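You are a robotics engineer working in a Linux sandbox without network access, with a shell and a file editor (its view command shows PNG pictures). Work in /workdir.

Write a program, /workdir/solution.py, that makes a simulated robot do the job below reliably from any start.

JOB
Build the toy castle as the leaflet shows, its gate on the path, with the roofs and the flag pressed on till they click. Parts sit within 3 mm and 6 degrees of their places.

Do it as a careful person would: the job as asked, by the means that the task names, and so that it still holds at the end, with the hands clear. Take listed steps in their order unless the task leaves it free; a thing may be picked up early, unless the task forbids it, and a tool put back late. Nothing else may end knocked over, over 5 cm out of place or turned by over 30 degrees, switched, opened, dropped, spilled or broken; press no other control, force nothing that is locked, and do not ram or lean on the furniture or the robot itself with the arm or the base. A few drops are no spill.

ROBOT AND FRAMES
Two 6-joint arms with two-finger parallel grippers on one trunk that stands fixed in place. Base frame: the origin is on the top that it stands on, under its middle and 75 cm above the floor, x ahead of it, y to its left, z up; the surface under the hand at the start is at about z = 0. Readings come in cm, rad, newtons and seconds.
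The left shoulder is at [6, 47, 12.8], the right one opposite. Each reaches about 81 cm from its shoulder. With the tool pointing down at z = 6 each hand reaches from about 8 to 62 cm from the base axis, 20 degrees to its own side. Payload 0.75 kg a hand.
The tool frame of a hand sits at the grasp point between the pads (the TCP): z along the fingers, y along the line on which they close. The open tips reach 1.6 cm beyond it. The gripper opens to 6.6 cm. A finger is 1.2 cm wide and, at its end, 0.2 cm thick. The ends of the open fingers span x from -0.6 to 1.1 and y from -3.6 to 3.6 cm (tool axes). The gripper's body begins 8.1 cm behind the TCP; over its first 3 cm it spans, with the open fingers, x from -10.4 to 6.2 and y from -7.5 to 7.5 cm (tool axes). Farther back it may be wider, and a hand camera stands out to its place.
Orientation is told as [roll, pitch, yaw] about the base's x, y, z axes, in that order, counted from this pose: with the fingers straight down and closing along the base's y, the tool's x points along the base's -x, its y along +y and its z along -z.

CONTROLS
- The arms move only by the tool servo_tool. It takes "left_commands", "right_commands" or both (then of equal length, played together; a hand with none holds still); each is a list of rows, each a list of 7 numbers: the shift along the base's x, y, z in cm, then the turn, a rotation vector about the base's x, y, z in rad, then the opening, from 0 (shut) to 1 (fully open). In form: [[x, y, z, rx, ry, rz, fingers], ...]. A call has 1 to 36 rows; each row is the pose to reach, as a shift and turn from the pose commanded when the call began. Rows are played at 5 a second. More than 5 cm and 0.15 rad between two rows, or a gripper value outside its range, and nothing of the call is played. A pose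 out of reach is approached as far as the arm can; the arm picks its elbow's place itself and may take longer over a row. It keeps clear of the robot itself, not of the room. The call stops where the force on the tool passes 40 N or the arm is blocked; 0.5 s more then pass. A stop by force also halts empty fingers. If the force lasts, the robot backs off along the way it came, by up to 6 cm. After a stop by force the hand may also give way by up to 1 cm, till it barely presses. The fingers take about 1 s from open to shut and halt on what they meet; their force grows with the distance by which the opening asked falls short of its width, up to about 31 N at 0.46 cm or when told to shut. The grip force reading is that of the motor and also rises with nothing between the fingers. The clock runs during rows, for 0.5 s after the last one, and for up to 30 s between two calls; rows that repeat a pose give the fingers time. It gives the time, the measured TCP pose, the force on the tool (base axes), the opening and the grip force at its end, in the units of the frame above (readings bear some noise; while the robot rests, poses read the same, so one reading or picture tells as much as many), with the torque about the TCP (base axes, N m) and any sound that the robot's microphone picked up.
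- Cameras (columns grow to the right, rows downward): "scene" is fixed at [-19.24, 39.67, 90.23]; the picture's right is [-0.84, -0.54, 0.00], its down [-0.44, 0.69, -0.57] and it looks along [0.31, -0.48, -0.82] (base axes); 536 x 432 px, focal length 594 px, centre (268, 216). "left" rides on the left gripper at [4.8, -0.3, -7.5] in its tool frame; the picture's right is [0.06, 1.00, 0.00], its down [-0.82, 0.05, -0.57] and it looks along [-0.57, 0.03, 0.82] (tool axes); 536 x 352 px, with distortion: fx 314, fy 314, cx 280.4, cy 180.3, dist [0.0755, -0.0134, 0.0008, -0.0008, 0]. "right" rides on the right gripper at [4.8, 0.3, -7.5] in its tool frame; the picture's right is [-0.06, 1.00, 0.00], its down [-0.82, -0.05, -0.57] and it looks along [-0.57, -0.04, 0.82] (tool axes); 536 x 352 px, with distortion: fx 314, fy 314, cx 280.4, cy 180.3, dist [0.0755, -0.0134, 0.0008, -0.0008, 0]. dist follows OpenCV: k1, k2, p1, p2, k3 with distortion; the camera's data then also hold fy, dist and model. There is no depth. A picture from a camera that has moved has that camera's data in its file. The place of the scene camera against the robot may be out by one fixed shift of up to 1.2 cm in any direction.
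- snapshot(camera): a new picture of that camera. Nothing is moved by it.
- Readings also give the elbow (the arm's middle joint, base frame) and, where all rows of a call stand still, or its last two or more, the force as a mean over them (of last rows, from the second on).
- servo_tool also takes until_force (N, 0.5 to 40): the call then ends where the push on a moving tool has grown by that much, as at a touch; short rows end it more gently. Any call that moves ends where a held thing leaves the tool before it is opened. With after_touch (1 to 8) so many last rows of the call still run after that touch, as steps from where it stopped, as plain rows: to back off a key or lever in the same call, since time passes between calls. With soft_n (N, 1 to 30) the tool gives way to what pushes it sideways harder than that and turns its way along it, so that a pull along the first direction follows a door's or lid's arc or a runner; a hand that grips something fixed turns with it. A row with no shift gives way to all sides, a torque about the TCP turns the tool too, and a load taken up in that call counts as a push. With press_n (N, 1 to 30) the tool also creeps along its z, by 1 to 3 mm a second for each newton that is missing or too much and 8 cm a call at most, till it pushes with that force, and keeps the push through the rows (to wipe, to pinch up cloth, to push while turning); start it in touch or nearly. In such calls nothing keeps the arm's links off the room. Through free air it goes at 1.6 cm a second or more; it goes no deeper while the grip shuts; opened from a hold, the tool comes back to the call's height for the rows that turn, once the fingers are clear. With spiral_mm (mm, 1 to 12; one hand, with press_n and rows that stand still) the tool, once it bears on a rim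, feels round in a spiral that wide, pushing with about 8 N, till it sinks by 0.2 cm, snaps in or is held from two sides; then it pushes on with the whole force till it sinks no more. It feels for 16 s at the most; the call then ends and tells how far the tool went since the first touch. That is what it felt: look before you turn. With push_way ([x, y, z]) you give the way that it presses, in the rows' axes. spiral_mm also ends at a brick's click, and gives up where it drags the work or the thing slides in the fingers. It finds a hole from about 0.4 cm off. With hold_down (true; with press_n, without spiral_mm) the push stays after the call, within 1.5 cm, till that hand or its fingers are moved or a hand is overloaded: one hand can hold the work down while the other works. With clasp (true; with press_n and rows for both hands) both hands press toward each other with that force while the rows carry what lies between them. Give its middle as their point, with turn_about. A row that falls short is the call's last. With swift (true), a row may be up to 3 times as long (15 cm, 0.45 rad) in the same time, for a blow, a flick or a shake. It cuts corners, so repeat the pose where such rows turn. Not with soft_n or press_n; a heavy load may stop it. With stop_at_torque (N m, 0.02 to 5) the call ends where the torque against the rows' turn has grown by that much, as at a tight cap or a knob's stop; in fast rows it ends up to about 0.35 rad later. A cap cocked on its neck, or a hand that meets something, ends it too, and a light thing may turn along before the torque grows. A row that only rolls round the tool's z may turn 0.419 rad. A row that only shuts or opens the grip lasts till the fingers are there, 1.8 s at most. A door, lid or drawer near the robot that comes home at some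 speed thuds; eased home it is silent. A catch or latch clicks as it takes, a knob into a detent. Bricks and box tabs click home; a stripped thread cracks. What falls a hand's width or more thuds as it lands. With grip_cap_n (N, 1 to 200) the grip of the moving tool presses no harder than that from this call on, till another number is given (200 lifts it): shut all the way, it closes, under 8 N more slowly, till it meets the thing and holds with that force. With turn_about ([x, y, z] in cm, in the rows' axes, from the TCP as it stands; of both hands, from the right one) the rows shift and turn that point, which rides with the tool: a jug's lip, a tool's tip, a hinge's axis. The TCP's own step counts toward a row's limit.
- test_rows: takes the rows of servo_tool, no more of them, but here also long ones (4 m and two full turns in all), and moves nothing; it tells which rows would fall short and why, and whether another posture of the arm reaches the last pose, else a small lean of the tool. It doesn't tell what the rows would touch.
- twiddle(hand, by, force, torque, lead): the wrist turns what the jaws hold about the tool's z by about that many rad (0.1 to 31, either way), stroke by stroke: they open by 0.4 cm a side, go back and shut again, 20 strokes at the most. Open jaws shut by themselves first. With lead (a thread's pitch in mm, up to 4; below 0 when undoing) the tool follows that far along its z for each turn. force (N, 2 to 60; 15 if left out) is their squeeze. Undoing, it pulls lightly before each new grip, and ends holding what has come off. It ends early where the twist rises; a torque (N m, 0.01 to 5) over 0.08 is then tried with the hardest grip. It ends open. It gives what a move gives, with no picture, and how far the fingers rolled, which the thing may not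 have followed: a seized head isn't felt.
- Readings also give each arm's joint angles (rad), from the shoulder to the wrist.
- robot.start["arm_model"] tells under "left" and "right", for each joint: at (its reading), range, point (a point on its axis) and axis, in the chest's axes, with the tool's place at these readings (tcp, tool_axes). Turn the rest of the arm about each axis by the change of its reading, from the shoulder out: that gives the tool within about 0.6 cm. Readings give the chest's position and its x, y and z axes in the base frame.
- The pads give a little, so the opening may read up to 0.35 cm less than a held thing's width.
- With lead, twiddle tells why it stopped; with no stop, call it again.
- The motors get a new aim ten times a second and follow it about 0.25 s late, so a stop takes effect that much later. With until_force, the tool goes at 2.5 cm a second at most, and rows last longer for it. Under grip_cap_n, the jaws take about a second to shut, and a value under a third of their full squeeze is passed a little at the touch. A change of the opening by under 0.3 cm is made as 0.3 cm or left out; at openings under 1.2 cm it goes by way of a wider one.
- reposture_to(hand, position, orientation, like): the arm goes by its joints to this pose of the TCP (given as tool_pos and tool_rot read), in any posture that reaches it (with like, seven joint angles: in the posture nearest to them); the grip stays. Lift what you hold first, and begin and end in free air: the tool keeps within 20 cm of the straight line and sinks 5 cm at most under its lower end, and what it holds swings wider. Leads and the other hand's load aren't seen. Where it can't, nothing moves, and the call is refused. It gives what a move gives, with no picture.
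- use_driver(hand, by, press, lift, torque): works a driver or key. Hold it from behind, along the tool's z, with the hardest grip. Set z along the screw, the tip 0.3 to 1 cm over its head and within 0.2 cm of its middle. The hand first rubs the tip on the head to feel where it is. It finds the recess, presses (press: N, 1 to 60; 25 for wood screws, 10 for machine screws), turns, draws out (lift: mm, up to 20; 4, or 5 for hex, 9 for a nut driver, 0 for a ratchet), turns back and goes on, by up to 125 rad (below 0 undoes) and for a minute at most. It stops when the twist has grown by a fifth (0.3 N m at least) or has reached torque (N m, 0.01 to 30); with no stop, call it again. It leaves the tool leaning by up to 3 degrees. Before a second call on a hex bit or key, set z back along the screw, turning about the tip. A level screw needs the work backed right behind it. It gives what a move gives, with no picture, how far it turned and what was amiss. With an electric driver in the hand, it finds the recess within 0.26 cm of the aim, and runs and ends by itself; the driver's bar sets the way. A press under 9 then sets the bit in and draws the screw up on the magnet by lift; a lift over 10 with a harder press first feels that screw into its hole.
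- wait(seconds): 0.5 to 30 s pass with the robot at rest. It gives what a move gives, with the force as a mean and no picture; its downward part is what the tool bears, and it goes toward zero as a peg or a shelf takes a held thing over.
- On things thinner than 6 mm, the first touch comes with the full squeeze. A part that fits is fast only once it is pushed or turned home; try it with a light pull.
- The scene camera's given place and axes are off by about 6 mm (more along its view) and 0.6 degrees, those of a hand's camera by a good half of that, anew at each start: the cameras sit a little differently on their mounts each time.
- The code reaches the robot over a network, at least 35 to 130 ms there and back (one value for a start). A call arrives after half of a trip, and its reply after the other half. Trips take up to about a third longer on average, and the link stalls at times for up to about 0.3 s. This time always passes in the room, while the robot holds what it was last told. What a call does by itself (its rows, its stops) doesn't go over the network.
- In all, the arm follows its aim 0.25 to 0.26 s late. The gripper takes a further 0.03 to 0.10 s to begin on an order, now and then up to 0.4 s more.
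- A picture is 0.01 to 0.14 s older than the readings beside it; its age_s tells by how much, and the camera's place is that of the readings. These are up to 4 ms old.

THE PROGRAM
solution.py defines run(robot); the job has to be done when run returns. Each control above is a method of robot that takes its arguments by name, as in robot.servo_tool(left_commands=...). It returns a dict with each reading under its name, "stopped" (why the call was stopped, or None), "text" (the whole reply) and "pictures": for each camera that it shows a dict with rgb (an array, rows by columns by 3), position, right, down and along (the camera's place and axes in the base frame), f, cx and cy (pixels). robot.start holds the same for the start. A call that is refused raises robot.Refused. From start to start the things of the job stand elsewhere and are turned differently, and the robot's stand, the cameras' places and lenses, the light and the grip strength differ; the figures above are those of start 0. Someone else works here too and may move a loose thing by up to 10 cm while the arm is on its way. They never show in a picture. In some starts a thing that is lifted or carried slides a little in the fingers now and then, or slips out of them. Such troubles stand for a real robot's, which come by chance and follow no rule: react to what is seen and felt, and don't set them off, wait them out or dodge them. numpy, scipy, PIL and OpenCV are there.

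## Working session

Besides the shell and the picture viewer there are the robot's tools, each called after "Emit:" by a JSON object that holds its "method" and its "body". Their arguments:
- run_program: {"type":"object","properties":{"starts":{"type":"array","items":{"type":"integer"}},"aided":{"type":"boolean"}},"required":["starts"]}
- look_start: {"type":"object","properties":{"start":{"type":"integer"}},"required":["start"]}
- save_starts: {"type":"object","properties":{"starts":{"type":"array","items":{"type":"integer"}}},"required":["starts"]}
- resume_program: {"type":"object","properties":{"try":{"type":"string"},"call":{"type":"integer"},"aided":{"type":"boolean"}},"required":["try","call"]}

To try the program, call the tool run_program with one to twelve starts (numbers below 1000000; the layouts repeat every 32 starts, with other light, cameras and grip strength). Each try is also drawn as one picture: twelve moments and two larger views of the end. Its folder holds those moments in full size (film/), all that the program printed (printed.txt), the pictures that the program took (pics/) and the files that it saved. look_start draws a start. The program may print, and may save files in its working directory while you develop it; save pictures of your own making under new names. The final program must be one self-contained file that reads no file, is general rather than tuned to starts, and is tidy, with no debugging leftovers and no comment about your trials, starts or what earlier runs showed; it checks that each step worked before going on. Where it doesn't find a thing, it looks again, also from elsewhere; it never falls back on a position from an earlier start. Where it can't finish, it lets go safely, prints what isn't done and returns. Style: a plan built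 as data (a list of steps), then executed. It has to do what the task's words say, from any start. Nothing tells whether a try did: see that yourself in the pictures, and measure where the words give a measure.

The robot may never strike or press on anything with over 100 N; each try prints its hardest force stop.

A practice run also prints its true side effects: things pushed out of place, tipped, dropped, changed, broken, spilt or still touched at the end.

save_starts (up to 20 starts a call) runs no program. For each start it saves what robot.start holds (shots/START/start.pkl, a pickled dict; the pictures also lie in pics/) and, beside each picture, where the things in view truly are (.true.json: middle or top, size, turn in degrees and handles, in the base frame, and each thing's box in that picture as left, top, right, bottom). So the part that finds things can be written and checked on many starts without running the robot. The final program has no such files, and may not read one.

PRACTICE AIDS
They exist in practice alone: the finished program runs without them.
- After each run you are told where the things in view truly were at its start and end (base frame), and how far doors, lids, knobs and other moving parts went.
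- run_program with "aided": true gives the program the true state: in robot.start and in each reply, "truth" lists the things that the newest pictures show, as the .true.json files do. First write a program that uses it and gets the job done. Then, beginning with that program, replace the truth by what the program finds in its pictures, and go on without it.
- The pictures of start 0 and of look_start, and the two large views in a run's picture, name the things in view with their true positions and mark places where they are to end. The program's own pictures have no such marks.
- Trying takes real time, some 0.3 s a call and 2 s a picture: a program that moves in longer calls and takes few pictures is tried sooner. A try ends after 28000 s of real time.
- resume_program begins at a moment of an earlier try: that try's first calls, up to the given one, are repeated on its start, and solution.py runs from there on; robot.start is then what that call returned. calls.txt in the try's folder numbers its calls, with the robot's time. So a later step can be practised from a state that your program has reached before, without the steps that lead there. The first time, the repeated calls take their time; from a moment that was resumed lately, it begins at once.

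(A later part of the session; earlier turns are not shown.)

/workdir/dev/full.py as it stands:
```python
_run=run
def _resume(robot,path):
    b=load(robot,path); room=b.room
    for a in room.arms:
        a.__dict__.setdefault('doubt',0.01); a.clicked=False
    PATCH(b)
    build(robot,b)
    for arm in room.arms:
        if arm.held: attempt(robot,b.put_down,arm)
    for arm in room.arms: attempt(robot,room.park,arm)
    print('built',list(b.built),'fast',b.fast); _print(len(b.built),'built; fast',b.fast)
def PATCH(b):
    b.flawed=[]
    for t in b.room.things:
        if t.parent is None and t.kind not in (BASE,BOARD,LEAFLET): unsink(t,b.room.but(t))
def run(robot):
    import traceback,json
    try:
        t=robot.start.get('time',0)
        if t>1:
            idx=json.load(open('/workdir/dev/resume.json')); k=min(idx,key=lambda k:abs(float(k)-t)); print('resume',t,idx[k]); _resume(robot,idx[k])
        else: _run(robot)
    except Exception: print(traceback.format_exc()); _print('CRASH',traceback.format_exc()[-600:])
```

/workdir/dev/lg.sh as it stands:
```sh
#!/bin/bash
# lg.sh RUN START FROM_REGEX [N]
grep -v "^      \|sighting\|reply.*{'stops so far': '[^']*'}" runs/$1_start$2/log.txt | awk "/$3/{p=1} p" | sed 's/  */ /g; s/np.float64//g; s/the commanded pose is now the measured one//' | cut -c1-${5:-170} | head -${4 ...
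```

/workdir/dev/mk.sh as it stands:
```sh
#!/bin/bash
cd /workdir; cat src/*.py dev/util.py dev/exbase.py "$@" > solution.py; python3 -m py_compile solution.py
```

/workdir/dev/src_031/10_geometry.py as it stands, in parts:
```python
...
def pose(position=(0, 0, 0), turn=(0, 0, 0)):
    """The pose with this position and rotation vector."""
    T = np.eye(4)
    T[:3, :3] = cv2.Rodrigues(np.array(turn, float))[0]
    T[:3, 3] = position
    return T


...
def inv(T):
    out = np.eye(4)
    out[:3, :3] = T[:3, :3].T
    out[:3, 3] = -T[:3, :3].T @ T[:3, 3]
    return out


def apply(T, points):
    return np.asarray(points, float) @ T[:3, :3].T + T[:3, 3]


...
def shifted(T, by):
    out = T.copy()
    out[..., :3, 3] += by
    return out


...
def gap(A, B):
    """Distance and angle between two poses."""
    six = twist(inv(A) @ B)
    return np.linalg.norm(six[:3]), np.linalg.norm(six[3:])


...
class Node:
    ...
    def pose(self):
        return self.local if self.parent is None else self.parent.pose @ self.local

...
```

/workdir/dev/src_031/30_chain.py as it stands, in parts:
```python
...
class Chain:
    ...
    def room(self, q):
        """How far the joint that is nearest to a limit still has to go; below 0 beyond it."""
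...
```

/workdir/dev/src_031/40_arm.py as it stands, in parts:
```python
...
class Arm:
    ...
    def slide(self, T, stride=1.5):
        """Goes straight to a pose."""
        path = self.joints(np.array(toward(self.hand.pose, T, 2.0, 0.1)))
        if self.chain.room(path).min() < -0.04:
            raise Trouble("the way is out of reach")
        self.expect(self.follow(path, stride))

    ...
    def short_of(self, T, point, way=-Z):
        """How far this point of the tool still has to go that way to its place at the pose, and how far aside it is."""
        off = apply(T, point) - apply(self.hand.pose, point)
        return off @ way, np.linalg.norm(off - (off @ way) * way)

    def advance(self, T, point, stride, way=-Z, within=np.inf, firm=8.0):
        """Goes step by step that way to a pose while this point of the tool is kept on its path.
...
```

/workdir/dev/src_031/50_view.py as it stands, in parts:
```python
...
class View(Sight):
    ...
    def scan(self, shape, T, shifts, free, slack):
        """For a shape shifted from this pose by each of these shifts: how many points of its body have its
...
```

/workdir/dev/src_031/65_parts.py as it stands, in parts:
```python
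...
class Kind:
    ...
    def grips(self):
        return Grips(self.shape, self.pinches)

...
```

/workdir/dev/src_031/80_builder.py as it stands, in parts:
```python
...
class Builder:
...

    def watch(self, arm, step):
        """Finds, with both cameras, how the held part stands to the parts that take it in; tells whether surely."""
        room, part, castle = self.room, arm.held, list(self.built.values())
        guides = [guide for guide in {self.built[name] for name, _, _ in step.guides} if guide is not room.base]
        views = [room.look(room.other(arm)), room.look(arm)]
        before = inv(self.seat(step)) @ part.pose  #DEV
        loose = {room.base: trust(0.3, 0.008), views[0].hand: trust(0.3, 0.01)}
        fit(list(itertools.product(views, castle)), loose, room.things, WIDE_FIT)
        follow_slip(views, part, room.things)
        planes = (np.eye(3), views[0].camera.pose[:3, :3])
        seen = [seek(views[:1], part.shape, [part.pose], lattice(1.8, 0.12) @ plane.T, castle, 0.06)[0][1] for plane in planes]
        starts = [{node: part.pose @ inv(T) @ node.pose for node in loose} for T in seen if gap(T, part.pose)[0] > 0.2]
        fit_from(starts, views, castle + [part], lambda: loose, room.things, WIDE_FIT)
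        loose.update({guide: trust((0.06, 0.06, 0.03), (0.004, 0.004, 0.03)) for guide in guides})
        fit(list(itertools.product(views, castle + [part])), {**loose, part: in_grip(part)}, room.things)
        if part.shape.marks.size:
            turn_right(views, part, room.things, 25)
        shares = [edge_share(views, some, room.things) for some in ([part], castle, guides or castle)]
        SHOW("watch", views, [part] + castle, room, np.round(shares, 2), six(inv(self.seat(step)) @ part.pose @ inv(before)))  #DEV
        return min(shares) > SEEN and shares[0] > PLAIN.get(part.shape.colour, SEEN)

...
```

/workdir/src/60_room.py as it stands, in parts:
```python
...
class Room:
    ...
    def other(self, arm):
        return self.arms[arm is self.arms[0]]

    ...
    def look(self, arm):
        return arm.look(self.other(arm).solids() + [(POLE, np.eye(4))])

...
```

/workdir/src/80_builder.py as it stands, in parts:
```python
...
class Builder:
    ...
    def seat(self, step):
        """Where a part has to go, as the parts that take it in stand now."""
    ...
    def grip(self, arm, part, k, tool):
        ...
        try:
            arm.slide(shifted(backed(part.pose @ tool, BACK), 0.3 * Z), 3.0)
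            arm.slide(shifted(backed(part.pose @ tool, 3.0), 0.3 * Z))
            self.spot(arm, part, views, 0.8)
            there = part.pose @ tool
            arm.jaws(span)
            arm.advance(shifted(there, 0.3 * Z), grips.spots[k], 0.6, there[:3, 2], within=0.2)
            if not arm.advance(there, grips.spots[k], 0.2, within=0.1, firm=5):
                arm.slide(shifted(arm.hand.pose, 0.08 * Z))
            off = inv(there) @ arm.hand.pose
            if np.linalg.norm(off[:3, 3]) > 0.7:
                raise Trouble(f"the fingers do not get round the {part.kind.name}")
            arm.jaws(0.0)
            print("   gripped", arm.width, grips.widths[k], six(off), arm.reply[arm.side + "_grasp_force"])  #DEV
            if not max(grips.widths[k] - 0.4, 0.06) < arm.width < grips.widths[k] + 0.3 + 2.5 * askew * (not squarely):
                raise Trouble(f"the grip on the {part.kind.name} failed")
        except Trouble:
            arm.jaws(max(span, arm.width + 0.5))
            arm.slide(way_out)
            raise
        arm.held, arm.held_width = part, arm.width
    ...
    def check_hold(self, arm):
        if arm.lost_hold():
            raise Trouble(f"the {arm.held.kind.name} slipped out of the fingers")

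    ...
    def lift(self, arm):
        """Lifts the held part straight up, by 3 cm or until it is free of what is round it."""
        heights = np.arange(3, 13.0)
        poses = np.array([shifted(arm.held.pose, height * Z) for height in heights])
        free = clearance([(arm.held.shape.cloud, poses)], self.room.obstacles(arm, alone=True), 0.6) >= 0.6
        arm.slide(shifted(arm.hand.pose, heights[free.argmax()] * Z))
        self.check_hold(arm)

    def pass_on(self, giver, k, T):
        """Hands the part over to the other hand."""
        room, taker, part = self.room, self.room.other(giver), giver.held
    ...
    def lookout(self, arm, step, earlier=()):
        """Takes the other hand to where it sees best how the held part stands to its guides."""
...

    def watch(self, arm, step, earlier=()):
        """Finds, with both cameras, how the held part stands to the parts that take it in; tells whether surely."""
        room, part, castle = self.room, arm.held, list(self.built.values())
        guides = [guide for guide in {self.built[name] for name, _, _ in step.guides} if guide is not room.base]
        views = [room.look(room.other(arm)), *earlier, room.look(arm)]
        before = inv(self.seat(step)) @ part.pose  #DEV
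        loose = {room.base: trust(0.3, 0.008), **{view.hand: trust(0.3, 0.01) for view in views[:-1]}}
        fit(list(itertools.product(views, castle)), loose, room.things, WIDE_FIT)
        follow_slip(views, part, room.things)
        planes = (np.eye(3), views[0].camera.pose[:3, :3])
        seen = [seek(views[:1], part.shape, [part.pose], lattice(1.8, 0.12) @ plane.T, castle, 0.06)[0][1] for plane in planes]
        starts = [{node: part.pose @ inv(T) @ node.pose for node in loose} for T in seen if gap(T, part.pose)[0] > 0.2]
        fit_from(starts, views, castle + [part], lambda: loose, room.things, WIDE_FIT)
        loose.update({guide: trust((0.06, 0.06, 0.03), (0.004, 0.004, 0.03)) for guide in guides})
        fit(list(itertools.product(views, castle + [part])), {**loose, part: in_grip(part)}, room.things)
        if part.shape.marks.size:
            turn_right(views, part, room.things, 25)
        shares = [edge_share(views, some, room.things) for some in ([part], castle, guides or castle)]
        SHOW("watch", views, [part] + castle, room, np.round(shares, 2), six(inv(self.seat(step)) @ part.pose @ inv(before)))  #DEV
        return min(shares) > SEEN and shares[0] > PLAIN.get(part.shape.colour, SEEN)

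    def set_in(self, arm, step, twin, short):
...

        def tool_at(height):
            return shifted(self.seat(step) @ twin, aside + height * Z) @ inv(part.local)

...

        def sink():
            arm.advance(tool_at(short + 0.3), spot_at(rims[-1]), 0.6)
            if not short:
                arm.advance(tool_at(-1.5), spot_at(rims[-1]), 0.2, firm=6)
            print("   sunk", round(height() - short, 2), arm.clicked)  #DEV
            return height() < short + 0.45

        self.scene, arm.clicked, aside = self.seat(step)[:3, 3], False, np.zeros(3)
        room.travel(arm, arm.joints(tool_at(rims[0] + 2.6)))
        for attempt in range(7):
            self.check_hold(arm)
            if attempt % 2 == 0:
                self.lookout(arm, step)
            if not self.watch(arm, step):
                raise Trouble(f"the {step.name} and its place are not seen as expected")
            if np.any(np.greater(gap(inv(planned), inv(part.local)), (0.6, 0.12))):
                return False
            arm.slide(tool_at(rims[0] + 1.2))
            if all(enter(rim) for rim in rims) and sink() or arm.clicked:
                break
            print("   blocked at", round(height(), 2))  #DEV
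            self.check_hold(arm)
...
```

```bash
cd /workdir && python3 - <<'E'
p='src/80_builder.py'
s=open(p).read()
s=s.replace('''    def watch(self, arm, step, earlier=()):
        """Finds, with both cameras, how the held part stands to the parts that take it in; tells whether surely."""
''','''    def watch(self, arm, step):
        """Finds how the held part stands to the parts that take it in; tells whether surely.

        The other hand looks from where it is and from one more side, and the holding hand looks, too.
        """
''')
s=s.replace("views = [room.look(room.other(arm)), *earlier, room.look(arm)]\n","first = room.look(room.other(arm))\n        self.lookout(arm, step, [first])\n        views = [room.look(room.other(arm)), first, room.look(arm)]\n")
s=s.replace("for view in views[:-1]}}","for view in views[:2]}}")
old=s[s.index("        def tool_at(height):"):s.index("        def sink():")]
new='''        def tool_at(height, give=0.0):
            return shifted(self.seat(step) @ pose(give * X) @ twin, aside + height * Z) @ inv(part.local)

        def end_at(rim):
            return np.mean([spot for _, spot, height in step.guides if height == rim], axis=0)

        def spot_at(rim):
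            return apply(part.local @ inv(twin), end_at(rim))

        def height():
            return arm.short_of(tool_at(0), spot_at(rims[-1]))[0]

        def enter(rim):
            """A plate that catches on a rim turns in the fingers, which is seen but hardly felt."""
            before, give = part.local, -0.025 * end_at(rim)[0]
            arm.advance(tool_at(rim + 0.6, give), spot_at(rim), 0.5)
            entered = arm.advance(tool_at(max(rim - 0.45, 0.45), give), spot_at(rim), 0.12, within=0.06, firm=10)
            if entered and step.slides and not self.watch(arm, step):
                return False
            return entered and not np.any(np.greater(gap(inv(before), inv(part.local)), (0.35, 0.045)))

'''
s=s.replace(old,new)
s=s.replace('''        for attempt in range(7):
            self.check_hold(arm)
            if attempt % 2 == 0:
                self.lookout(arm, step)
''','''        self.check_hold(arm)
        self.lookout(arm, step)
        for attempt in range(7):
''')
open(p,'w').write(s)
E
grep -n "def gap" -A6 src/10_geometry.py; sed -n '286,312p' runs/031_start173/log.txt | sed 's/  */ /g' | cut -c1-130;  sed -n '575,598p' runs/031_start183/log.txt | sed 's/  */ /g' | cut -c1-130
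```

```text
85:def gap(A, B):
86-    """Distance and angle between two poses."""
87-    six = twist(inv(A) @ B)
88-    return np.linalg.norm(six[:3]), np.linalg.norm(six[3:])
89-
90-
91-def yaw_of(T):
 -0.5 -1.5 z -2.0 b 0.0 P -0.8/ 6.1 [-7. 7. 1.]
 -1.0 -1.3 z -3.1 b 0.0 P -0.8/ 6.1 [-9. 10. 1.]
 -0.0 0.4 z -3.0 b 0.3 P -1.2/ 6.1 [-7. 8. 2.]
 gripped 3.41 3.5 [-0.01 -0.06 0.3 -0.51 -0.27 -0.12] 29.9
 handover 3.2 [ 0.25 0. 5.6 0. 180. 0. ] [ 21.69 -15.2 13.91 -42.7 22.49 -11.68]
 [40] t540 spot 0.93 0.87 [-0.04 -0.21 0.07 -0.02 -0.77 0.14]
 [41] t543 spot 0.89 0.85 [-0.03 0.02 -0.03 -0.18 0.3 -0.17]
 10.2 13.5 z 15.1 b 0.4 P -0.0/ 0.0 [10. 4. -1.]
 7.2 9.6 z 11.6 b 0.5 P 3.5/ 0.0 [ 0. -4. 1.]
 4.3 7.3 z 10.2 b 3.1 P 2.0/ 2.0 [-2. -6. -2.]
 3.3 4.0 z 5.0 b 3.9 P 3.7/ 3.7 [-4. -7. -0.]
 0.1 1.0 z 0.2 b 2.8 P 2.2/ 3.7 [-2. -5. -1.]
 -1.1 0.0 z -4.1 b 1.5 P -1.9/ 3.7 [ 5. -2. -2.]
 -1.8 -3.2 z -1.7 b 1.0 P -2.2/ 3.7 [-0. -0. 1.]
 -1.3 -3.0 z 0.2 b 0.0 P 2.1/ 3.7 [-1. -2. -1.]
 0.3 0.8 z -7.7 b 0.0 P 3.5/ 3.7 [11. 0. -5.]
Setback: the fingers do not get round the gate
 stand base 0.66 [ 0.05 -0.06 0.01 -0.02 0.02 -0.09]
 stand board 0.86 [ 0.25 -0.09 0.19 0.02 -0.17 0.03]
 forget portcullis 0.2460021869591025
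 note [ 35. -25.] 0.66 lead inf portcullis [ 34.81 -25.08 0.84 1.16 -1.77 -91.18] views 5
SAVED 6 t 571.6 cpu 47 things 14
 handover 3.2 [ 0.25 0. 5.6 0. 180. 0. ] [ 38.18 -8.27 12.79 -59. 7.28 14.36]
 [42] t581 spot 0.91 0.81 [-0.06 -0.09 -0.05 -1.29 -0.48 -0.32]
 [43] t584 spot 0.89 0.84 [ 0. -0.04 -0.03 -0.16 0.33 0.14]
 -0.4 21.8 z 11.7 b 1.9 P -0.0/ 0.0 [ 3. 1. -3.]
 -0.6 14.6 z 8.9 b 0.7 P 0.8/ 0.8 [ 2. -4. -5.]
 handover 3.6 [ -0.59 0. 3.44 178.46 0. 23.49] [ 38.37 -11.46 27.61 -24.12 101.09 122.17]
 [76] t895 spot 0.76 0.79 [ 0.06 0.08 0.03 0.08 -0.01 15.41]
 [77] t899 spot 0.77 0.8 [-0.04 0.02 0.07 0.02 0.57 0.37]
 8.3 24.9 z -0.2 b 0.0 P -0.1/ 0.0 [11. 4. -6.]
 7.2 22.8 z -3.5 b 0.0 P -1.4/ 0.0 [15. 12. -0.]
 5.4 20.8 z -2.9 b 0.0 P -3.0/ 0.0 [ 9. 6. -2.]
 1.3 15.5 z 6.9 b 2.2 P -1.8/ 0.0 [-1. -0. -3.]
 1.2 15.1 z 8.9 b 2.5 P -1.9/ 0.0 [-9. -6. -5.]
 2.0 15.4 z 9.0 b 3.1 P 1.1/ 0.0 [-11. -13. -4.]
 4.9 12.3 z 4.4 b 6.6 P 1.8/ 1.8 [-5. -1. 4.]
 2.6 9.2 z 4.6 b 6.2 P 2.2/ 2.2 [-7. -3. 5.]
 1.5 7.4 z 4.5 b 7.3 P 3.2/ 3.2 [-10. -10. 4.]
 1.1 5.3 z -0.6 b 7.0 P 2.3/ 3.2 [-7. -5. 2.]
 0.1 2.5 z -2.2 b 6.8 P 1.4/ 3.2 [-5. 2. 1.]
 0.5 -1.4 z -1.1 b 6.5 P 1.2/ 3.2 [-4. 3. 2.]
 0.7 -1.6 z 1.6 b 0.0 P 2.6/ 3.2 [-4. 3. 2.]
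 0.3 -1.5 z -2.9 b 0.0 P 0.5/ 3.2 [1. 6. 1.]
 -0.3 -1.2 z -7.1 b 0.0 P -0.5/ 3.2 [ 5. 10. -1.]
Setback: the fingers do not get round the flag
 stand base 0.8 [-0.01 -0.03 -0.05 -0.05 -0.03 -0.13]
 stand board 0.88 [ 0.05 -0.42 0.05 0. -0.06 -0.48]
SAVED 12 t 927.2 cpu 71 things 14
 handover 3.7 [ -0.59 0. 3.44 178.46 0. 23.49] [ 39.95 2.72 16.8 -10.67 -96.63 -141.38]
 [78] t934 spot 0.8 0.81 [-0.14 -0.03 0.06 -0.68 0.17 0.07]
```

```bash
cd /workdir && python3 - <<'E'
p='src/80_builder.py'
s=open(p).read()
old='''                arm.slide(shifted(arm.hand.pose, 0.08 * Z))
            off = inv(there) @ arm.hand.pose
'''
new='''                arm.slide(shifted(arm.hand.pose, 0.08 * Z))
            elif arm.short_of(there, grips.spots[k])[1] > 0.3 or abs(arm.short_of(there, grips.spots[k])[0]) > 0.3:
                arm.slide(there)
            off = inv(there) @ arm.hand.pose
'''
new='''                arm.slide(shifted(arm.hand.pose, 0.08 * Z))
            elif gap(there, arm.hand.pose)[0] > 0.3:
                arm.slide(there)
            off = inv(there) @ arm.hand.pose
'''
assert old in s
open(p,'w').write(s.replace(old,new))
E
dev/mk.sh dev/full.py; cat > dev/scan.sh <<'E'
#!/bin/bash
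# scan.sh RUN [regex]
for d in /workdir/runs/$1_start*; do echo "== ${d##*_}: $(grep -c blocked $d/log.txt) blocked, $(grep -c handover $d/log.txt) handovers, $(grep SAVED $d/log.txt | tail -1)"; grep -n "${2:-Setback\|blocked\|Looking\|CRASH\|Not done\|clearing\|put down\|nudge\|turned otherwise\|left the tool\|passed its limit}" $d/log.txt | sed 's/  */ /g' | cut -c1-130; done
E
chmod +x dev/scan.sh
```

```text
(no output)
```

Emit:
{"method": "run_program", "body": {"starts": [81,79,214,187,188,189,191,4]}}

```text
start 81: the program ran to its end; ended at 1110 s after 810 calls; force stops 0; side effects: none; picture: runs/034_start81/film.png
truly, at the start (base frame, cm): castle base middle [25.7, -5.8, 0.7], turned -119.0 degrees; short tower middle [38.1, 35.1, 3.9], turned -62.0 degrees; short tower middle [28.9, 30.4, 3.9], turned 141.0 degrees; tall tower middle [35.2, 21.1, 5.2], turned 159.0 degrees; castle wall middle [25.3, -29.5, 3.6], turned -90.0 degrees; castle wall middle [30.3, -29.5, 3.6], turned -90.0 degrees; gate wall middle [15.4, -25.4, 2.9], turned -51.0 degrees; portcullis middle [34.2, -39.9, 4.6], turned -90.0 degrees; tower roof middle [7.6, 13.3, 2.5], turned -154.0 degrees; tower roof middle [21.2, 12.8, 2.5], turned -22.0 degrees; tower roof middle [35.5, 13.0, 2.5], turned 175.0 degrees; toy flag middle [48.7, -46.8, 0.4], turned -58.0 degrees; leaflet middle [55.8, -12.6, 13.3], turned -93.0 degrees; slotted board middle [30.3, -33.4, 1.2], turned -90.0 degrees
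truly, at the end (base frame, cm): castle base middle [25.8, -6.0, 0.7], turned -118.0 degrees; short tower middle [17.8, -9.1, 4.4], turned 32.0 degrees; short tower middle [23.9, 2.4, 4.4], turned -88.0 degrees; tall tower middle [30.8, -8.6, 5.7], turned 151.0 degrees; castle wall middle [27.3, -3.1, 4.0], turned 122.0 degrees; castle wall middle [24.3, -8.8, 4.0], turned 3.0 degrees; gate wall middle [20.9, -3.3, 4.2], turned 62.0 degrees; portcullis middle [21.0, -3.3, 5.0], turned -118.0 degrees; tower roof middle [17.8, -9.1, 10.2], turned -148.0 degrees; tower roof middle [23.9, 2.4, 10.2], turned -28.0 degrees; tower roof middle [30.8, -8.6, 12.8], turned 31.0 degrees; toy flag middle [29.7, -8.0, 17.2], turned 152.0 degrees; slotted board middle [30.1, -33.5, 1.2], turned -90.0 degrees

start 79: the program ran to its end; ended at 1098 s after 856 calls; force stops 0; side effects: none; picture: runs/034_start79/film.png
truly, at the start (base frame, cm): castle base middle [25.2, -0.9, 0.7], turned -19.0 degrees; short tower middle [36.7, 17.4, 3.9], turned 54.0 degrees; short tower middle [21.9, 17.8, 3.9], turned 32.0 degrees; tall tower middle [46.0, 30.4, 5.2], turned -54.0 degrees; castle wall middle [22.9, -21.4, 3.6], turned -111.0 degrees; castle wall middle [27.6, -23.2, 3.6], turned -111.0 degrees; gate wall middle [46.3, -33.5, 2.9], turned 138.0 degrees; portcullis middle [27.5, -34.3, 4.6], turned -111.0 degrees; tower roof middle [28.7, 53.1, 2.5], turned -170.0 degrees; tower roof middle [6.2, 19.5, 2.5], turned 63.0 degrees; tower roof middle [54.4, 29.8, 2.5], turned 70.0 degrees; toy flag middle [20.6, -34.8, 1.3], turned -157.0 degrees; leaflet middle [52.5, -4.7, 13.3], turned -94.0 degrees; slotted board middle [26.2, -26.8, 1.2],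 turned -111.0 degrees
truly, at the end (base frame, cm): castle base middle [25.2, -0.9, 0.7], turned -19.0 degrees; short tower middle [17.2, -4.1, 4.4], turned 11.0 degrees; short tower middle [29.5, -8.3, 4.4], turned 132.0 degrees; tall tower middle [27.1, 4.5, 5.7], turned -109.0 degrees; castle wall middle [22.1, 0.2, 4.0], turned -139.0 degrees; castle wall middle [28.2, -2.0, 4.0], turned -79.0 degrees; gate wall middle [23.4, -6.3, 4.2], turned 161.0 degrees; portcullis middle [23.4, -6.3, 5.0], turned 161.0 degrees; tower roof middle [29.5, -8.3, 10.2], turned 133.0 degrees; tower roof middle [17.2, -4.1, 10.2], turned 130.0 degrees; tower roof middle [27.1, 4.5, 12.8], turned -49.0 degrees; toy flag middle [26.7, 3.4, 17.2], turned -109.0 degrees; slotted board middle [26.0, -27.1, 1.2], turned -113.0 degrees

start 214: the program ran to its end; ended at 1385 s after 1023 calls; force stops 0; side effects: none; picture: runs/034_start214/film.png
truly, at the start (base frame, cm): castle base middle [20.8, -1.8, 0.7], turned -100.0 degrees; short tower middle [39.6, 25.7, 3.9], turned 54.0 degrees; short tower middle [50.0, 28.4, 3.9], turned 134.0 degrees; tall tower middle [31.0, 24.2, 5.2], turned -14.0 degrees; castle wall middle [21.8, -29.1, 3.6], turned -84.0 degrees; castle wall middle [26.7, -28.6, 3.6], turned -84.0 degrees; gate wall middle [8.1, -33.2, 2.9], turned 137.0 degrees; portcullis middle [31.6, -38.6, 4.6], turned -84.0 degrees; tower roof middle [26.6, 31.6, 2.5], turned -1.0 degrees; tower roof middle [7.9, 14.7, 2.5], turned 103.0 degrees; tower roof middle [16.9, 20.8, 2.5], turned -45.0 degrees; toy flag middle [24.7, -17.2, 0.4], turned -47.0 degrees; leaflet middle [51.1, -8.6, 13.3], turned -92.0 degrees; slotted board middle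 [27.1, -32.5, 1.2], turned -84.0 degrees
truly, at the end (base frame, cm): castle base middle [20.9, -1.8, 0.7], turned -99.0 degrees; short tower middle [16.4, 5.5, 4.4], turned -69.0 degrees; short tower middle [14.3, -7.3, 4.4], turned 52.0 degrees; tall tower middle [26.5, -2.7, 5.7], turned 171.0 degrees; castle wall middle [21.5, 1.3, 4.0], turned 141.0 degrees; castle wall middle [20.4, -5.0, 4.0], turned 20.0 degrees; gate wall middle [15.3, -0.9, 4.2], turned -100.0 degrees; portcullis middle [15.2, -0.9, 5.0], turned -100.0 degrees; tower roof middle [14.3, -7.3, 10.2], turned 53.0 degrees; tower roof middle [16.4, 5.5, 10.2], turned 111.0 degrees; tower roof middle [26.5, -2.7, 12.8], turned -10.0 degrees; toy flag middle [25.3, -2.5, 17.2], turned 171.0 degrees; slotted board middle [26.9, -32.6, 1.2], turned -84.0 degrees

start 187: the program ran to its end; ended at 1152 s after 892 calls; force stops 0; side effects: none; picture: runs/034_start187/film.png
truly, at the start (base frame, cm): castle base middle [25.5, -4.8, 0.7], turned 164.0 degrees; short tower middle [41.1, 13.5, 3.9], turned -172.0 degrees; short tower middle [42.0, 31.2, 3.9], turned 112.0 degrees; tall tower middle [18.4, 40.4, 5.2], turned -37.0 degrees; castle wall middle [22.2, -30.7, 3.6], turned -91.0 degrees; castle wall middle [27.2, -30.8, 3.6], turned -91.0 degrees; gate wall middle [41.7, -36.0, 2.9], turned 155.0 degrees; portcullis middle [30.9, -41.3, 4.6], turned -91.0 degrees; tower roof middle [23.8, 15.0, 2.5], turned -140.0 degrees; tower roof middle [30.3, 31.2, 2.5], turned -153.0 degrees; tower roof middle [11.4, 20.1, 2.5], turned -139.0 degrees; toy flag middle [22.0, -20.5, 0.4], turned 93.0 degrees; slotted board middle [27.2, -34.7, 1.2], turned -91.0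 degrees; leaflet middle [57.8, 3.8, 13.3], turned -93.0 degrees
truly, at the end (base frame, cm): castle base middle [25.6, -5.4, 0.7], turned 163.0 degrees; short tower middle [33.4, -1.9, 4.4], turned -166.0 degrees; short tower middle [20.9, 1.8, 4.4], turned -47.0 degrees; tall tower middle [24.0, -10.8, 5.7], turned 73.0 degrees; castle wall middle [28.7, -6.4, 4.0], turned 43.0 degrees; castle wall middle [22.5, -4.6, 4.0], turned -76.0 degrees; gate wall middle [27.2, -0.1, 4.2], turned 164.0 degrees; portcullis middle [27.2, -0.1, 5.0], turned 164.0 degrees; tower roof middle [33.4, -1.9, 10.2], turned 14.0 degrees; tower roof middle [20.9, 1.8, 10.2], turned -47.0 degrees; tower roof middle [24.0, -10.8, 12.8], turned -46.0 degrees; toy flag middle [24.3, -9.7, 17.2], turned 74.0 degrees; slotted board middle [26.9, -34.8, 1.2], turned -91.0 degrees

start 188: the program ran to its end; ended at 747 s after 432 calls; force stops 0; side effects: none; picture: runs/034_start188/film.png
truly, at the start (base frame, cm): castle base middle [21.8, 4.4, 0.7], turned 0.0 degrees; short tower middle [22.4, 33.0, 3.9], turned 86.0 degrees; short tower middle [-0.2, 26.5, 3.9], turned 61.0 degrees; tall tower middle [28.9, 25.2, 5.2], turned 82.0 degrees; castle wall middle [11.6, -21.5, 3.6], turned -95.0 degrees; castle wall middle [16.5, -21.9, 3.6], turned -95.0 degrees; gate wall middle [30.7, -18.4, 2.9], turned 98.0 degrees; portcullis middle [19.4, -32.7, 4.6], turned -95.0 degrees; tower roof middle [17.1, 23.5, 2.5], turned -57.0 degrees; tower roof middle [41.4, 35.5, 2.5], turned -12.0 degrees; tower roof middle [21.0, 53.6, 2.5], turned 23.0 degrees; toy flag middle [24.9, -29.9, 0.8], turned 41.0 degrees; leaflet middle [47.9, -3.8, 13.3], turned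 -90.0 degrees; slotted board middle [16.2, -25.8, 1.2], turned -95.0 degrees
truly, at the end (base frame, cm): castle base middle [21.8, 4.3, 0.7], turned 0.0 degrees; short tower middle [15.3, -1.3, 4.4], turned 31.0 degrees; short tower middle [-3.3, 28.6, 3.9], turned 76.0 degrees; tall tower middle [28.3, -1.3, 5.7], turned 151.0 degrees; castle wall middle [11.6, -21.5, 3.6], turned -95.0 degrees; castle wall middle [16.5, -21.9, 3.6], turned -95.0 degrees; gate wall middle [30.7, -18.4, 2.9], turned 98.0 degrees; portcullis middle [19.4, -32.7, 4.6], turned -95.0 degrees; tower roof middle [17.1, 23.5, 2.5], turned -57.0 degrees; tower roof middle [41.4, 35.5, 2.5], turned -12.0 degrees; tower roof middle [21.0, 53.6, 2.5], turned 23.0 degrees; toy flag middle [24.9, -29.9, 0.8], turned 41.0 degrees; slotted board middle [16.2, -25.8, 1.2], turned -95.0 degrees

start 189: the program ran to its end; ended at 1186 s after 899 calls; force stops 0; side effects: none; picture: runs/034_start189/film.png
truly, at the start (base frame, cm): castle base middle [19.6, -5.1, 0.7], turned 80.0 degrees; short tower middle [15.3, 22.1, 3.9], turned 71.0 degrees; short tower middle [47.5, 33.0, 3.9], turned 136.0 degrees; tall tower middle [42.3, 19.2, 5.2], turned -123.0 degrees; castle wall middle [19.4, -29.0, 3.6], turned -76.0 degrees; castle wall middle [24.2, -27.7, 3.6], turned -76.0 degrees; gate wall middle [40.3, -51.3, 2.9], turned -12.0 degrees; portcullis middle [30.5, -36.8, 4.6], turned -76.0 degrees; tower roof middle [24.1, 22.2, 2.5], turned -174.0 degrees; tower roof middle [11.5, 31.1, 2.5], turned 2.0 degrees; tower roof middle [31.1, 11.9, 2.5], turned -172.0 degrees; toy flag middle [43.4, -15.8, 0.4], turned 81.0 degrees; slotted board middle [25.2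, -31.5, 1.2], turned -76.0 degrees; leaflet middle [59.1, -6.5, 13.3], turned -90.0 degrees
truly, at the end (base frame, cm): castle base middle [19.6, -5.2, 0.7], turned 81.0 degrees; short tower middle [26.3, 0.2, 4.4], turned -129.0 degrees; short tower middle [24.1, -12.6, 4.4], turned 111.0 degrees; tall tower middle [14.0, -4.3, 5.7], turned -10.0 degrees; castle wall middle [19.1, -8.4, 4.0], turned -39.0 degrees; castle wall middle [20.1, -2.1, 4.0], turned -160.0 degrees; gate wall middle [25.2, -6.2, 4.2], turned -100.0 degrees; portcullis middle [25.2, -6.2, 5.0], turned -99.0 degrees; tower roof middle [24.1, -12.6, 10.2], turned -69.0 degrees; tower roof middle [26.3, 0.2, 10.2], turned -129.0 degrees; tower roof middle [14.0, -4.3, 12.8], turned -70.0 degrees; toy flag middle [15.2, -4.5, 17.2], turned -11.0 degrees; slotted board middle [24.8, -31.7, 1.2], turned -76.0 degrees

start 191: the program ran to its end; ended at 1172 s after 896 calls; force stops 0; side effects: none; picture: runs/034_start191/film.png
truly, at the start (base frame, cm): castle base middle [20.3, -0.8, 0.7], turned -119.0 degrees; short tower middle [12.6, 21.0, 3.9], turned 71.0 degrees; short tower middle [36.4, 40.8, 3.9], turned 71.0 degrees; tall tower middle [38.2, 22.8, 5.2], turned 161.0 degrees; castle wall middle [19.1, -26.2, 3.6], turned -87.0 degrees; castle wall middle [24.1, -25.9, 3.6], turned -87.0 degrees; gate wall middle [39.7, -36.3, 2.9], turned 173.0 degrees; portcullis middle [28.5, -36.0, 4.6], turned -87.0 degrees; tower roof middle [25.1, 19.0, 2.5], turned -89.0 degrees; tower roof middle [24.6, 27.5, 2.5], turned 38.0 degrees; tower roof middle [20.3, 37.4, 2.5], turned 115.0 degrees; leaflet middle [54.2, -5.0, 13.3], turned -82.0 degrees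; slotted board middle [24.3, -29.8, 1.2], turned -87.0 degrees
truly, at the end (base frame, cm): castle base middle [20.6, -0.7, 0.7], turned -117.0 degrees; short tower middle [12.6, -3.9, 4.4], turned 33.0 degrees; short tower middle [18.6, 7.7, 4.4], turned -86.0 degrees; tall tower middle [25.6, -3.3, 5.7], turned 152.0 degrees; castle wall middle [22.2, 2.2, 4.0], turned 122.0 degrees; castle wall middle [19.1, -3.5, 4.0], turned -177.0 degrees; gate wall middle [15.7, 1.9, 4.2], turned 62.0 degrees; portcullis middle [15.7, 1.9, 5.0], turned -118.0 degrees; tower roof middle [18.6, 7.7, 10.2], turned 154.0 degrees; tower roof middle [12.6, -3.9, 10.2], turned 33.0 degrees; tower roof middle [25.6, -3.3, 12.8], turned -88.0 degrees; toy flag middle [24.6, -2.7, 17.2], turned 152.0 degrees; slotted board middle [24.1, -29.8, 1.2], turned -87.0 degrees

start 4: the program ran to its end; ended at 1264 s after 908 calls; force stops 0; side effects: keep flag is still touched; picture: runs/034_start4/film.png
truly, at the start (base frame, cm): castle base middle [24.1, -4.9, 0.7], turned -93.0 degrees; short tower middle [36.6, 19.7, 3.9], turned -10.0 degrees; short tower middle [33.0, 9.4, 3.9], turned -179.0 degrees; tall tower middle [23.7, 16.3, 5.2], turned 114.0 degrees; castle wall middle [23.9, -31.2, 3.6], turned -95.0 degrees; castle wall middle [28.9, -31.7, 3.6], turned -95.0 degrees; gate wall middle [24.4, -19.7, 2.9], turned -27.0 degrees; portcullis middle [31.7, -42.4, 4.6], turned -95.0 degrees; tower roof middle [14.7, 14.5, 2.5], turned -110.0 degrees; tower roof middle [9.0, 22.8, 2.5], turned 89.0 degrees; tower roof middle [21.6, 32.4, 2.5], turned -132.0 degrees; toy flag middle [36.4, -18.4, 0.4], turned 72.0 degrees; leaflet middle [52.5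, -14.1, 13.3], turned -89.0 degrees; slotted board middle [28.5, -35.6, 1.2], turned -95.0 degrees
truly, at the end (base frame, cm): castle base middle [24.1, -5.0, 0.7], turned -93.0 degrees; short tower middle [18.2, -11.2, 4.4], turned 59.0 degrees; short tower middle [18.8, 1.8, 4.4], turned -63.0 degrees; tall tower middle [29.7, -5.2, 5.7], turned 178.0 degrees; castle wall middle [24.3, -1.7, 4.0], turned 148.0 degrees; castle wall middle [24.0, -8.1, 4.0], turned 27.0 degrees; gate wall middle [18.4, -4.7, 4.2], turned -93.0 degrees; portcullis middle [18.4, -4.7, 5.0], turned 88.0 degrees; tower roof middle [18.2, -11.2, 10.2], turned -61.0 degrees; tower roof middle [18.8, 1.8, 10.2], turned 117.0 degrees; tower roof middle [29.7, -5.2, 12.8], turned 58.0 degrees; toy flag middle [28.1, -45.1, 32.7], turned -79.0 degrees; slotted board middle [28.1, -35.7, 1.2], turned -95.0 degrees
```

```bash
cd /workdir; dev/scan.sh 034
```

```text
== start187: 1 blocked, 1 handovers, SAVED 11 t 1123.3 cpu 101 things 14
9:Setback: the leaflet is nowhere to be seen
277: blocked at 7.02
== start188: 0 blocked, 0 handovers, SAVED 12 t 715.1 cpu 158 things 13
36:Setback: the short tower is not where it was
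91:Setback: the short tower is not where it was
130:Setback: the tall tower is not where it was
135:Setback: the tall tower is not where it was
141:Setback: the tall tower is not where it was
145:===== nudge tall tower left 9.9 [ 3.22 22.93 1.73 -94.99 -113.26 31.75] [-3. 5.2 0. ]
172:Setback: the tall tower could not be gripped where it was
178:Setback: the tall tower is not where it was
184:Setback: the tall tower is not where it was
190:Setback: the tall tower is not where it was
204:Setback: there is no part for the tall tower
218:Setback: there is no part for the tall tower
221:Not done: tall tower, left wall, right wall, gate, portcullis, left roof, right roof, red roof, flag
== start189: 2 blocked, 2 handovers, SAVED 11 t 1160.7 cpu 128 things 14
189: blocked at 8.12
616: blocked at 0.79
== start191: 2 blocked, 2 handovers, SAVED 12 t 1144.5 cpu 93 things 14
72:Setback: the short tower is not where it was
279: blocked at 6.41
300: blocked at 9.29
== start214: 2 blocked, 1 handovers, SAVED 13 t 1361.0 cpu 119 things 14
198: blocked at 7.45
290: blocked at 8.24
378:Setback: the fingers do not get round the gate
691:Setback: the flag does not sit right
== start4: 1 blocked, 0 handovers, SAVED 20 t 1242.2 cpu 143 things 14
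117:Setback: there is no part for the right tower
334: blocked at 5.96
433:Setback: the dark roof is not where it was
604:Setback: there is no place to lay the flag down
609:Setback: there is no place to lay the flag down
614:Setback: there is no place to lay the flag down
619:Setback: there is no place to lay the flag down
624:Setback: there is no place to lay the flag down
629:Setback: there is no place to lay the flag down
634:Setback: there is no place to lay the flag down
639:Setback: there is no place to lay the flag down
644:Setback: there is no place to lay the flag down
647:Setback: there is no place to lay the flag down
648:Not done: flag
== start79: 1 blocked, 1 handovers, SAVED 12 t 1073.3 cpu 92 things 14
75:Setback: the short tower is not where it was
252: blocked at 8.49
== start81: 0 blocked, 1 handovers, SAVED 11 t 1080.7 cpu 90 things 14
```

```bash
cd /workdir && dev/lg.sh 034 188 misfits 62 150
```

```text
 misfits [1.1 1. 0.7 0.7 2. 2.3]
 note [48. -4.] 0.78 lead inf leaflet [ 47.83 -3.69 0.19 -2.05 1.47 -90.07] views 6
 misfits [1.8 2.3 1. 1.5 2.9 3.8 2. 2.6 2.6 2.1 1.6 1.7 1.3 2.4 0.8 1.8]
 note [ 17. -22.] 0.83 lead 122 board [ 16.09 -25.75 -0.04 0.28 -0.3 -95.38] views 22
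 note [-1. 28.] 0.72 lead 32 tall tower [-0.17 26.53 0.01 -1.25 1.88 63.39] views 23
 note [29. 26.] 0.68 lead 49 short tower [28.86 25.28 0.1 -0.35 -0.13 81.78] views 26
 note [22. 33.] 0.91 lead 21 short tower [22.27 33.14 -0.05 0.32 -0.23 85.87] views 26
 note [21. 54.] 0.81 lead inf red roof [20.98 53.58 -0.01 -0.08 -0.12 23.32] views 26
 note [17. 24.] 0.81 lead inf dark roof [17. 23.61 0.06 0.18 0.13 3.21] views 26
 note [42. 34.] 0.85 lead inf dark roof [41.45 35.52 0.01 0.13 -0.06 47.24] views 26
 note [ 11. -21.] 0.82 lead inf wall [ 11.47 -21.29 0.91 0.06 -0.17 -95.81] views 26
 note [ 16. -22.] 0.77 lead inf wall [ 16.52 -21.4 1.06 -0.18 -0.44 -95.53] views 27
 note [ 31. -19.] 0.89 lead inf gate [ 30.66 -18.33 0.01 -0.54 -0.22 98.15] views 27
 note [ 19. -33.] 0.87 lead inf portcullis [ 19.34 -32.55 0.97 1.47 -1.57 -95.8 ] views 28
 note [ 24. -30.] 0.81 lead inf flag [ 22.33 -28.47 1.9 99.14 43.35 19.46] views 28
SAVED 0 t 170.2 cpu 24 things 14
===== left tower pick left 1.0 [ 0.62 -0. 6.77 -0. -150. -0. ]
 [0] t182 spot 0.29 0.41 [ 0.01 -0.03 0.02 -0.02 0.02 0.89]
Setback: the short tower is not where it was
 stand base 0.88 [-0.01 -0.09 -0.01 0.01 0. -0. ]
 note [30. 26.] 0.65 lead 3 short tower [28.87 25.35 0.08 0.24 -0.12 21.37] views 5
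SAVED 1 t 197.1 cpu 33 things 14
===== left tower pick left 1.1 [ 0.18 -0. 7.02 -173.87 0. 46.59]
 [1] t205 spot 0.92 0.89 [-0.32 -0.11 0.1 -0.41 0.98 0.19]
 [2] t208 spot 0.78 0.74 [ 0.09 0.05 -0.03 -0.03 -0.34 0.52]
 gripped 4.28 4.4 [ 0.16 -0.06 0.15 0.31 -0.24 -0.03] 30.8
 put 0.8 0.0
 [3] t242 watch [0.82 0.91 0.91] [ 0.07 -0.05 0.19 0.12 -0.37 -0.35]
 sunk 0.14 False
 [6] t260 seated left tower 0.84 0.06 [-0.03 -0.02 0.05 -0.12 0.02 0.27]
SAVED 2 t 259.7 cpu 38 things 14
===== right tower pick left 0.2 [ 0.25 -0. 7. 0. 180. 0. ]
 [8] t274 spot 0.55 0.57 [ 0.02 0.01 -0.03 0.05 0.09 -0.16]
 [9] t277 spot 0.49 0.52 [-0.01 -0.08 -0.12 -0.19 0.12 0.4 ]
Setback: the short tower is not where it was
 stand base 0.94 [-0.06 0.03 0.16 0.16 0.08 0.17]
 note [30. 26.] 0.61 lead 8 short tower [28.9 25.29 0.02 -0.11 -0.18 81.48] views 5
SAVED 3 t 305.4 cpu 46 things 14
===== right tower pick left 0.5 [ -0.25 0. 7. 180. -0. 0. ]
 [10] t311 spot 0.6 0.61 [-0.08 0.05 -0.08 -0.03 0.22 0.66]
 [11] t314 spot 0.51 0.55 [ 0.06 -0.03 -0.06 -0.04 -0.15 -0.26]
 gripped 4.31 4.4 [-0.02 -0.07 0.1 0.18 0.06 -0.11] 31.0
 put 0.5 0.0
 [12] t334 watch [0.72 0.9 0.9 ] [ 0.07 0.02 0.32 -0.07 -0.07 -0.01]
 sunk 0.17 False
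 [15] t350 seated right tower 0.67 0.07 [ 0.07 -0. -0.01 0.36 -0.11 0.26]
SAVED 4 t 350.3 cpu 51 things 14
===== tall tower pick left 8.1 [ 0.19 -0.34 9.54 -128.75 74.33 53.33]
 [17] t362 spot 0.58 0.56 [-0.04 0.24 -0.03 0.8 -1.73 -3.25]
 [18] t365 spot 0.26 0.32 [ 0.01 0.04 0.01 -0.03 0.46 -1.04]
Setback: the tall tower is not where it was
 note [-2. 27.] 0.65 lead 21 tall tower [ 0.02 26.95 10.24 154.6 90.7 -5.25] views 4
SAVED 5 t 381.4 cpu 58 things 14
===== tall tower pick left 6.5 [ 0.37 0.64 1.81 46.7 26.96 -112.74]
 [19] t389 spot 0.37 0.53 [-0.14 0.21 0.04 0.69 1.36 3.34]
Setback: the tall tower is not where it was
 stand base 0.94 [-0.08 0.02 -0.02 -0.01 -0.02 -0.21]
 note [-1. 27.] 0.64 lead 14 tall tower [-0.26 26.6 -0.08 -0.79 -0.1 61.74] views 5
SAVED 6 t 405.4 cpu 67 things 14
===== tall tower pick left 8.1 [ 0.37 -0.64 9.19 -69.18 -119.82 -28.65]
 [20] t411 spot 0.35 0.54 [ 0.01 -0.07 0.01 -0.21 -0.64 0.11]
Setback: the tall tower is not where it was
```

```bash
cd /workdir && dev/lg.sh 034 4 "= flag" 22 170; echo; dev/lg.sh 034 4 "= left tower" 36 150; echo; head -12 runs/034_start187/log.txt | cut -c1-150
```

```text
===== flag pick right 5.4 [ 0. 1.32 0.69 80.18 -80.18 61.52]
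 [90] t1112 spot 0.88 0.86 [ 0.07 -0.16 -0.23 0.76 -1. -0.28]
 [91] t1116 spot 0.88 0.84 [-0.02 0.09 0.09 0.18 0.09 -0.54]
 gripped 1.19 1.3 [-0.05 -0.01 -0.04 0.22 -0.11 -0.64] 33.9
 put 3.9 0.0
 [92] t1151 watch [0.9 0.84 0.83] [-0.01 -0.21 0.17 -3.6 0.72 29.59]
 put inf None
Setback: there is no place to lay the flag down
 stand base 0.84 [-0.02 -0.07 0.06 0.04 0.04 0.57]
 stand board 0.88 [-0.04 0.04 0.05 0.04 -0.07 0.1 ]
SAVED 13 t 1168.3 cpu 124 things 14
 put inf None
Setback: there is no place to lay the flag down
 stand base 0.87 [ 0.01 -0.03 -0.04 0.08 0.13 0.12]
 stand board 0.89 [ 0.14 -0.01 0. 0.02 -0.03 -0.02]
SAVED 14 t 1177.8 cpu 127 things 14
 put inf None
Setback: there is no place to lay the flag down
 stand base 0.85 [-0.02 -0.05 -0.05 -0.07 0.06 -0.15]
 stand board 0.9 [-0.08 -0.05 -0.01 0. -0. -0.28]
SAVED 15 t 1188.5 cpu 130 things 14
 put inf None

===== left tower pick left 1.3 [ 0.25 -0. 7. 0. 180. 0. ]
 [7] t304 spot 0.9 0.88 [ 0.12 0.06 -0.04 0.31 -0.1 -0.32]
 [8] t307 spot 0.91 0.85 [-0.01 -0.01 0.02 -0.05 -0.2 -0.07]
 gripped 4.29 4.4 [ 0.01 -0.06 0.01 0.15 0.03 -0.02] 32.8
 put 1.3 0.0
 [9] t333 watch [0.81 0.91 0.91] [ 0.12 0.14 0. 0.11 -0.54 -0.45]
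 sunk 0.01 False
 [12] t357 seated left tower 0.87 0.06 [-0.02 -0.01 0.04 0.2 -0.19 0.18]
SAVED 2 t 357.2 cpu 57 things 13
Setback: there is no part for the right tower
 stand base 0.92 [ 0.05 -0.13 -0.01 0.07 -0. -0.11]
 stand board 0.85 [ 0.05 0.02 -0.01 -0.07 -0.06 0.04]
 note [38. 20.] 0.90 lead 31 short tower [ 36.64 19.43 0.03 0.13 -0.61 -10.64] views 4
SAVED 3 t 380.0 cpu 60 things 14
===== right tower pick left 3.1 [ -0.03 0. 7.04 -178.46 0. 23.49]
 [14] t388 spot 0.83 0.84 [-0.13 -0.04 0.04 -0.17 0.53 -0.01]
 [15] t391 spot 0.81 0.83 [ 0.04 -0.01 -0.01 0.03 -0.29 -0.21]
 gripped 4.29 4.4 [ 0. 0.05 0.03 -0.25 -0.01 -0.36] 33.0
 put 3.1 0.0
 [16] t415 watch [0.77 0.89 0.89] [ 0.04 0.22 0.2 0.39 -0.19 0.25]
 sunk 0.15 False
 [19] t440 seated right tower 0.82 0.06 [ 0.01 -0.03 0.04 0.27 0.03 -0.39]
SAVED 4 t 440.5 cpu 65 things 14
===== left wall pick right 0.5 [ -0.25 0. 4.5 180. 0. 0. ]
 [21] t454 spot 0.9 0.82 [ 0.03 0. 0.05 0.61 -0.02 -0.02]
 [22] t457 spot 0.81 0.72 [-0.04 0.01 -0.09 -0.43 0.13 -0.01]
 gripped 0.48 0.6 [ 0.04 -0.05 0.01 0.04 0.19 0.12] 33.5
 put 0.5 0.0
 [23] t488 watch [0.84 0.93 0.94] [ 0.01 0.3 0.06 1.25 0.27 -0. ]
 [26] t512 watch [0.89 0.9 0.88] [-0.43 0.17 -0.03 0.62 1.79 -0.44]
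 [29] t531 watch [0.79 0.89 0.88] [ 0.12 -0.25 0.15 -1.2 -0.01 -0.11]
 sunk 0.17 False
 [32] t548 seated left wall 0.87 0.14 [-0.15 -0.06 -0.03 -0.13 0.47 0.44]
SAVED 5 t 547.9 cpu 72 things 14
===== right wall pick right 0.1 [ 0.25 0. 4.5 0. 180. 0. ]
 [34] t558 spot 0.83 0.71 [-0.1 -0.2 0.09 0.02 -0.32 0.33]

  note [26.  0.] 0.88 lead 28 base [ 26.94  -1.66  -2.07  -0.76  -5.16 161.91] views 1
   sighting left 0.87 [-0.13 -0.55  0.64  0.1  -0.49  0.69]
   sighting left 0.87 [-0.56 -0.39  0.11 -0.45  0.59  0.06]
   sighting left 0.87 [ 0.47 -0.07 -0.03 -0.01  0.63 -0.04]
   sighting right 0.87 [-0.48 -0.85  1.22  0.53  1.14 -2.09]
   sighting right 0.85 [ 1.22  0.34  0.12  1.37 -0.32 -1.24]
   sighting right 0.87 [-0.19  0.19 -0.01  0.44 -0.05  0.05]
   misfits [1.  1.5 1.2 2.7 2.2 0.7]
Setback: the leaflet is nowhere to be seen
  note [26. -4.] 0.87 lead 29 base [ 26.3   -3.83  -0.01  -0.72   0.2  163.03] views 1
   sighting left 0.87 [-0.01 -0.07 -0.01 -0.14 -0.01  0.06]
   sighting left 0.87 [-0.78 -0.45  0.31 -0.43 -0.65 -0.56]
```

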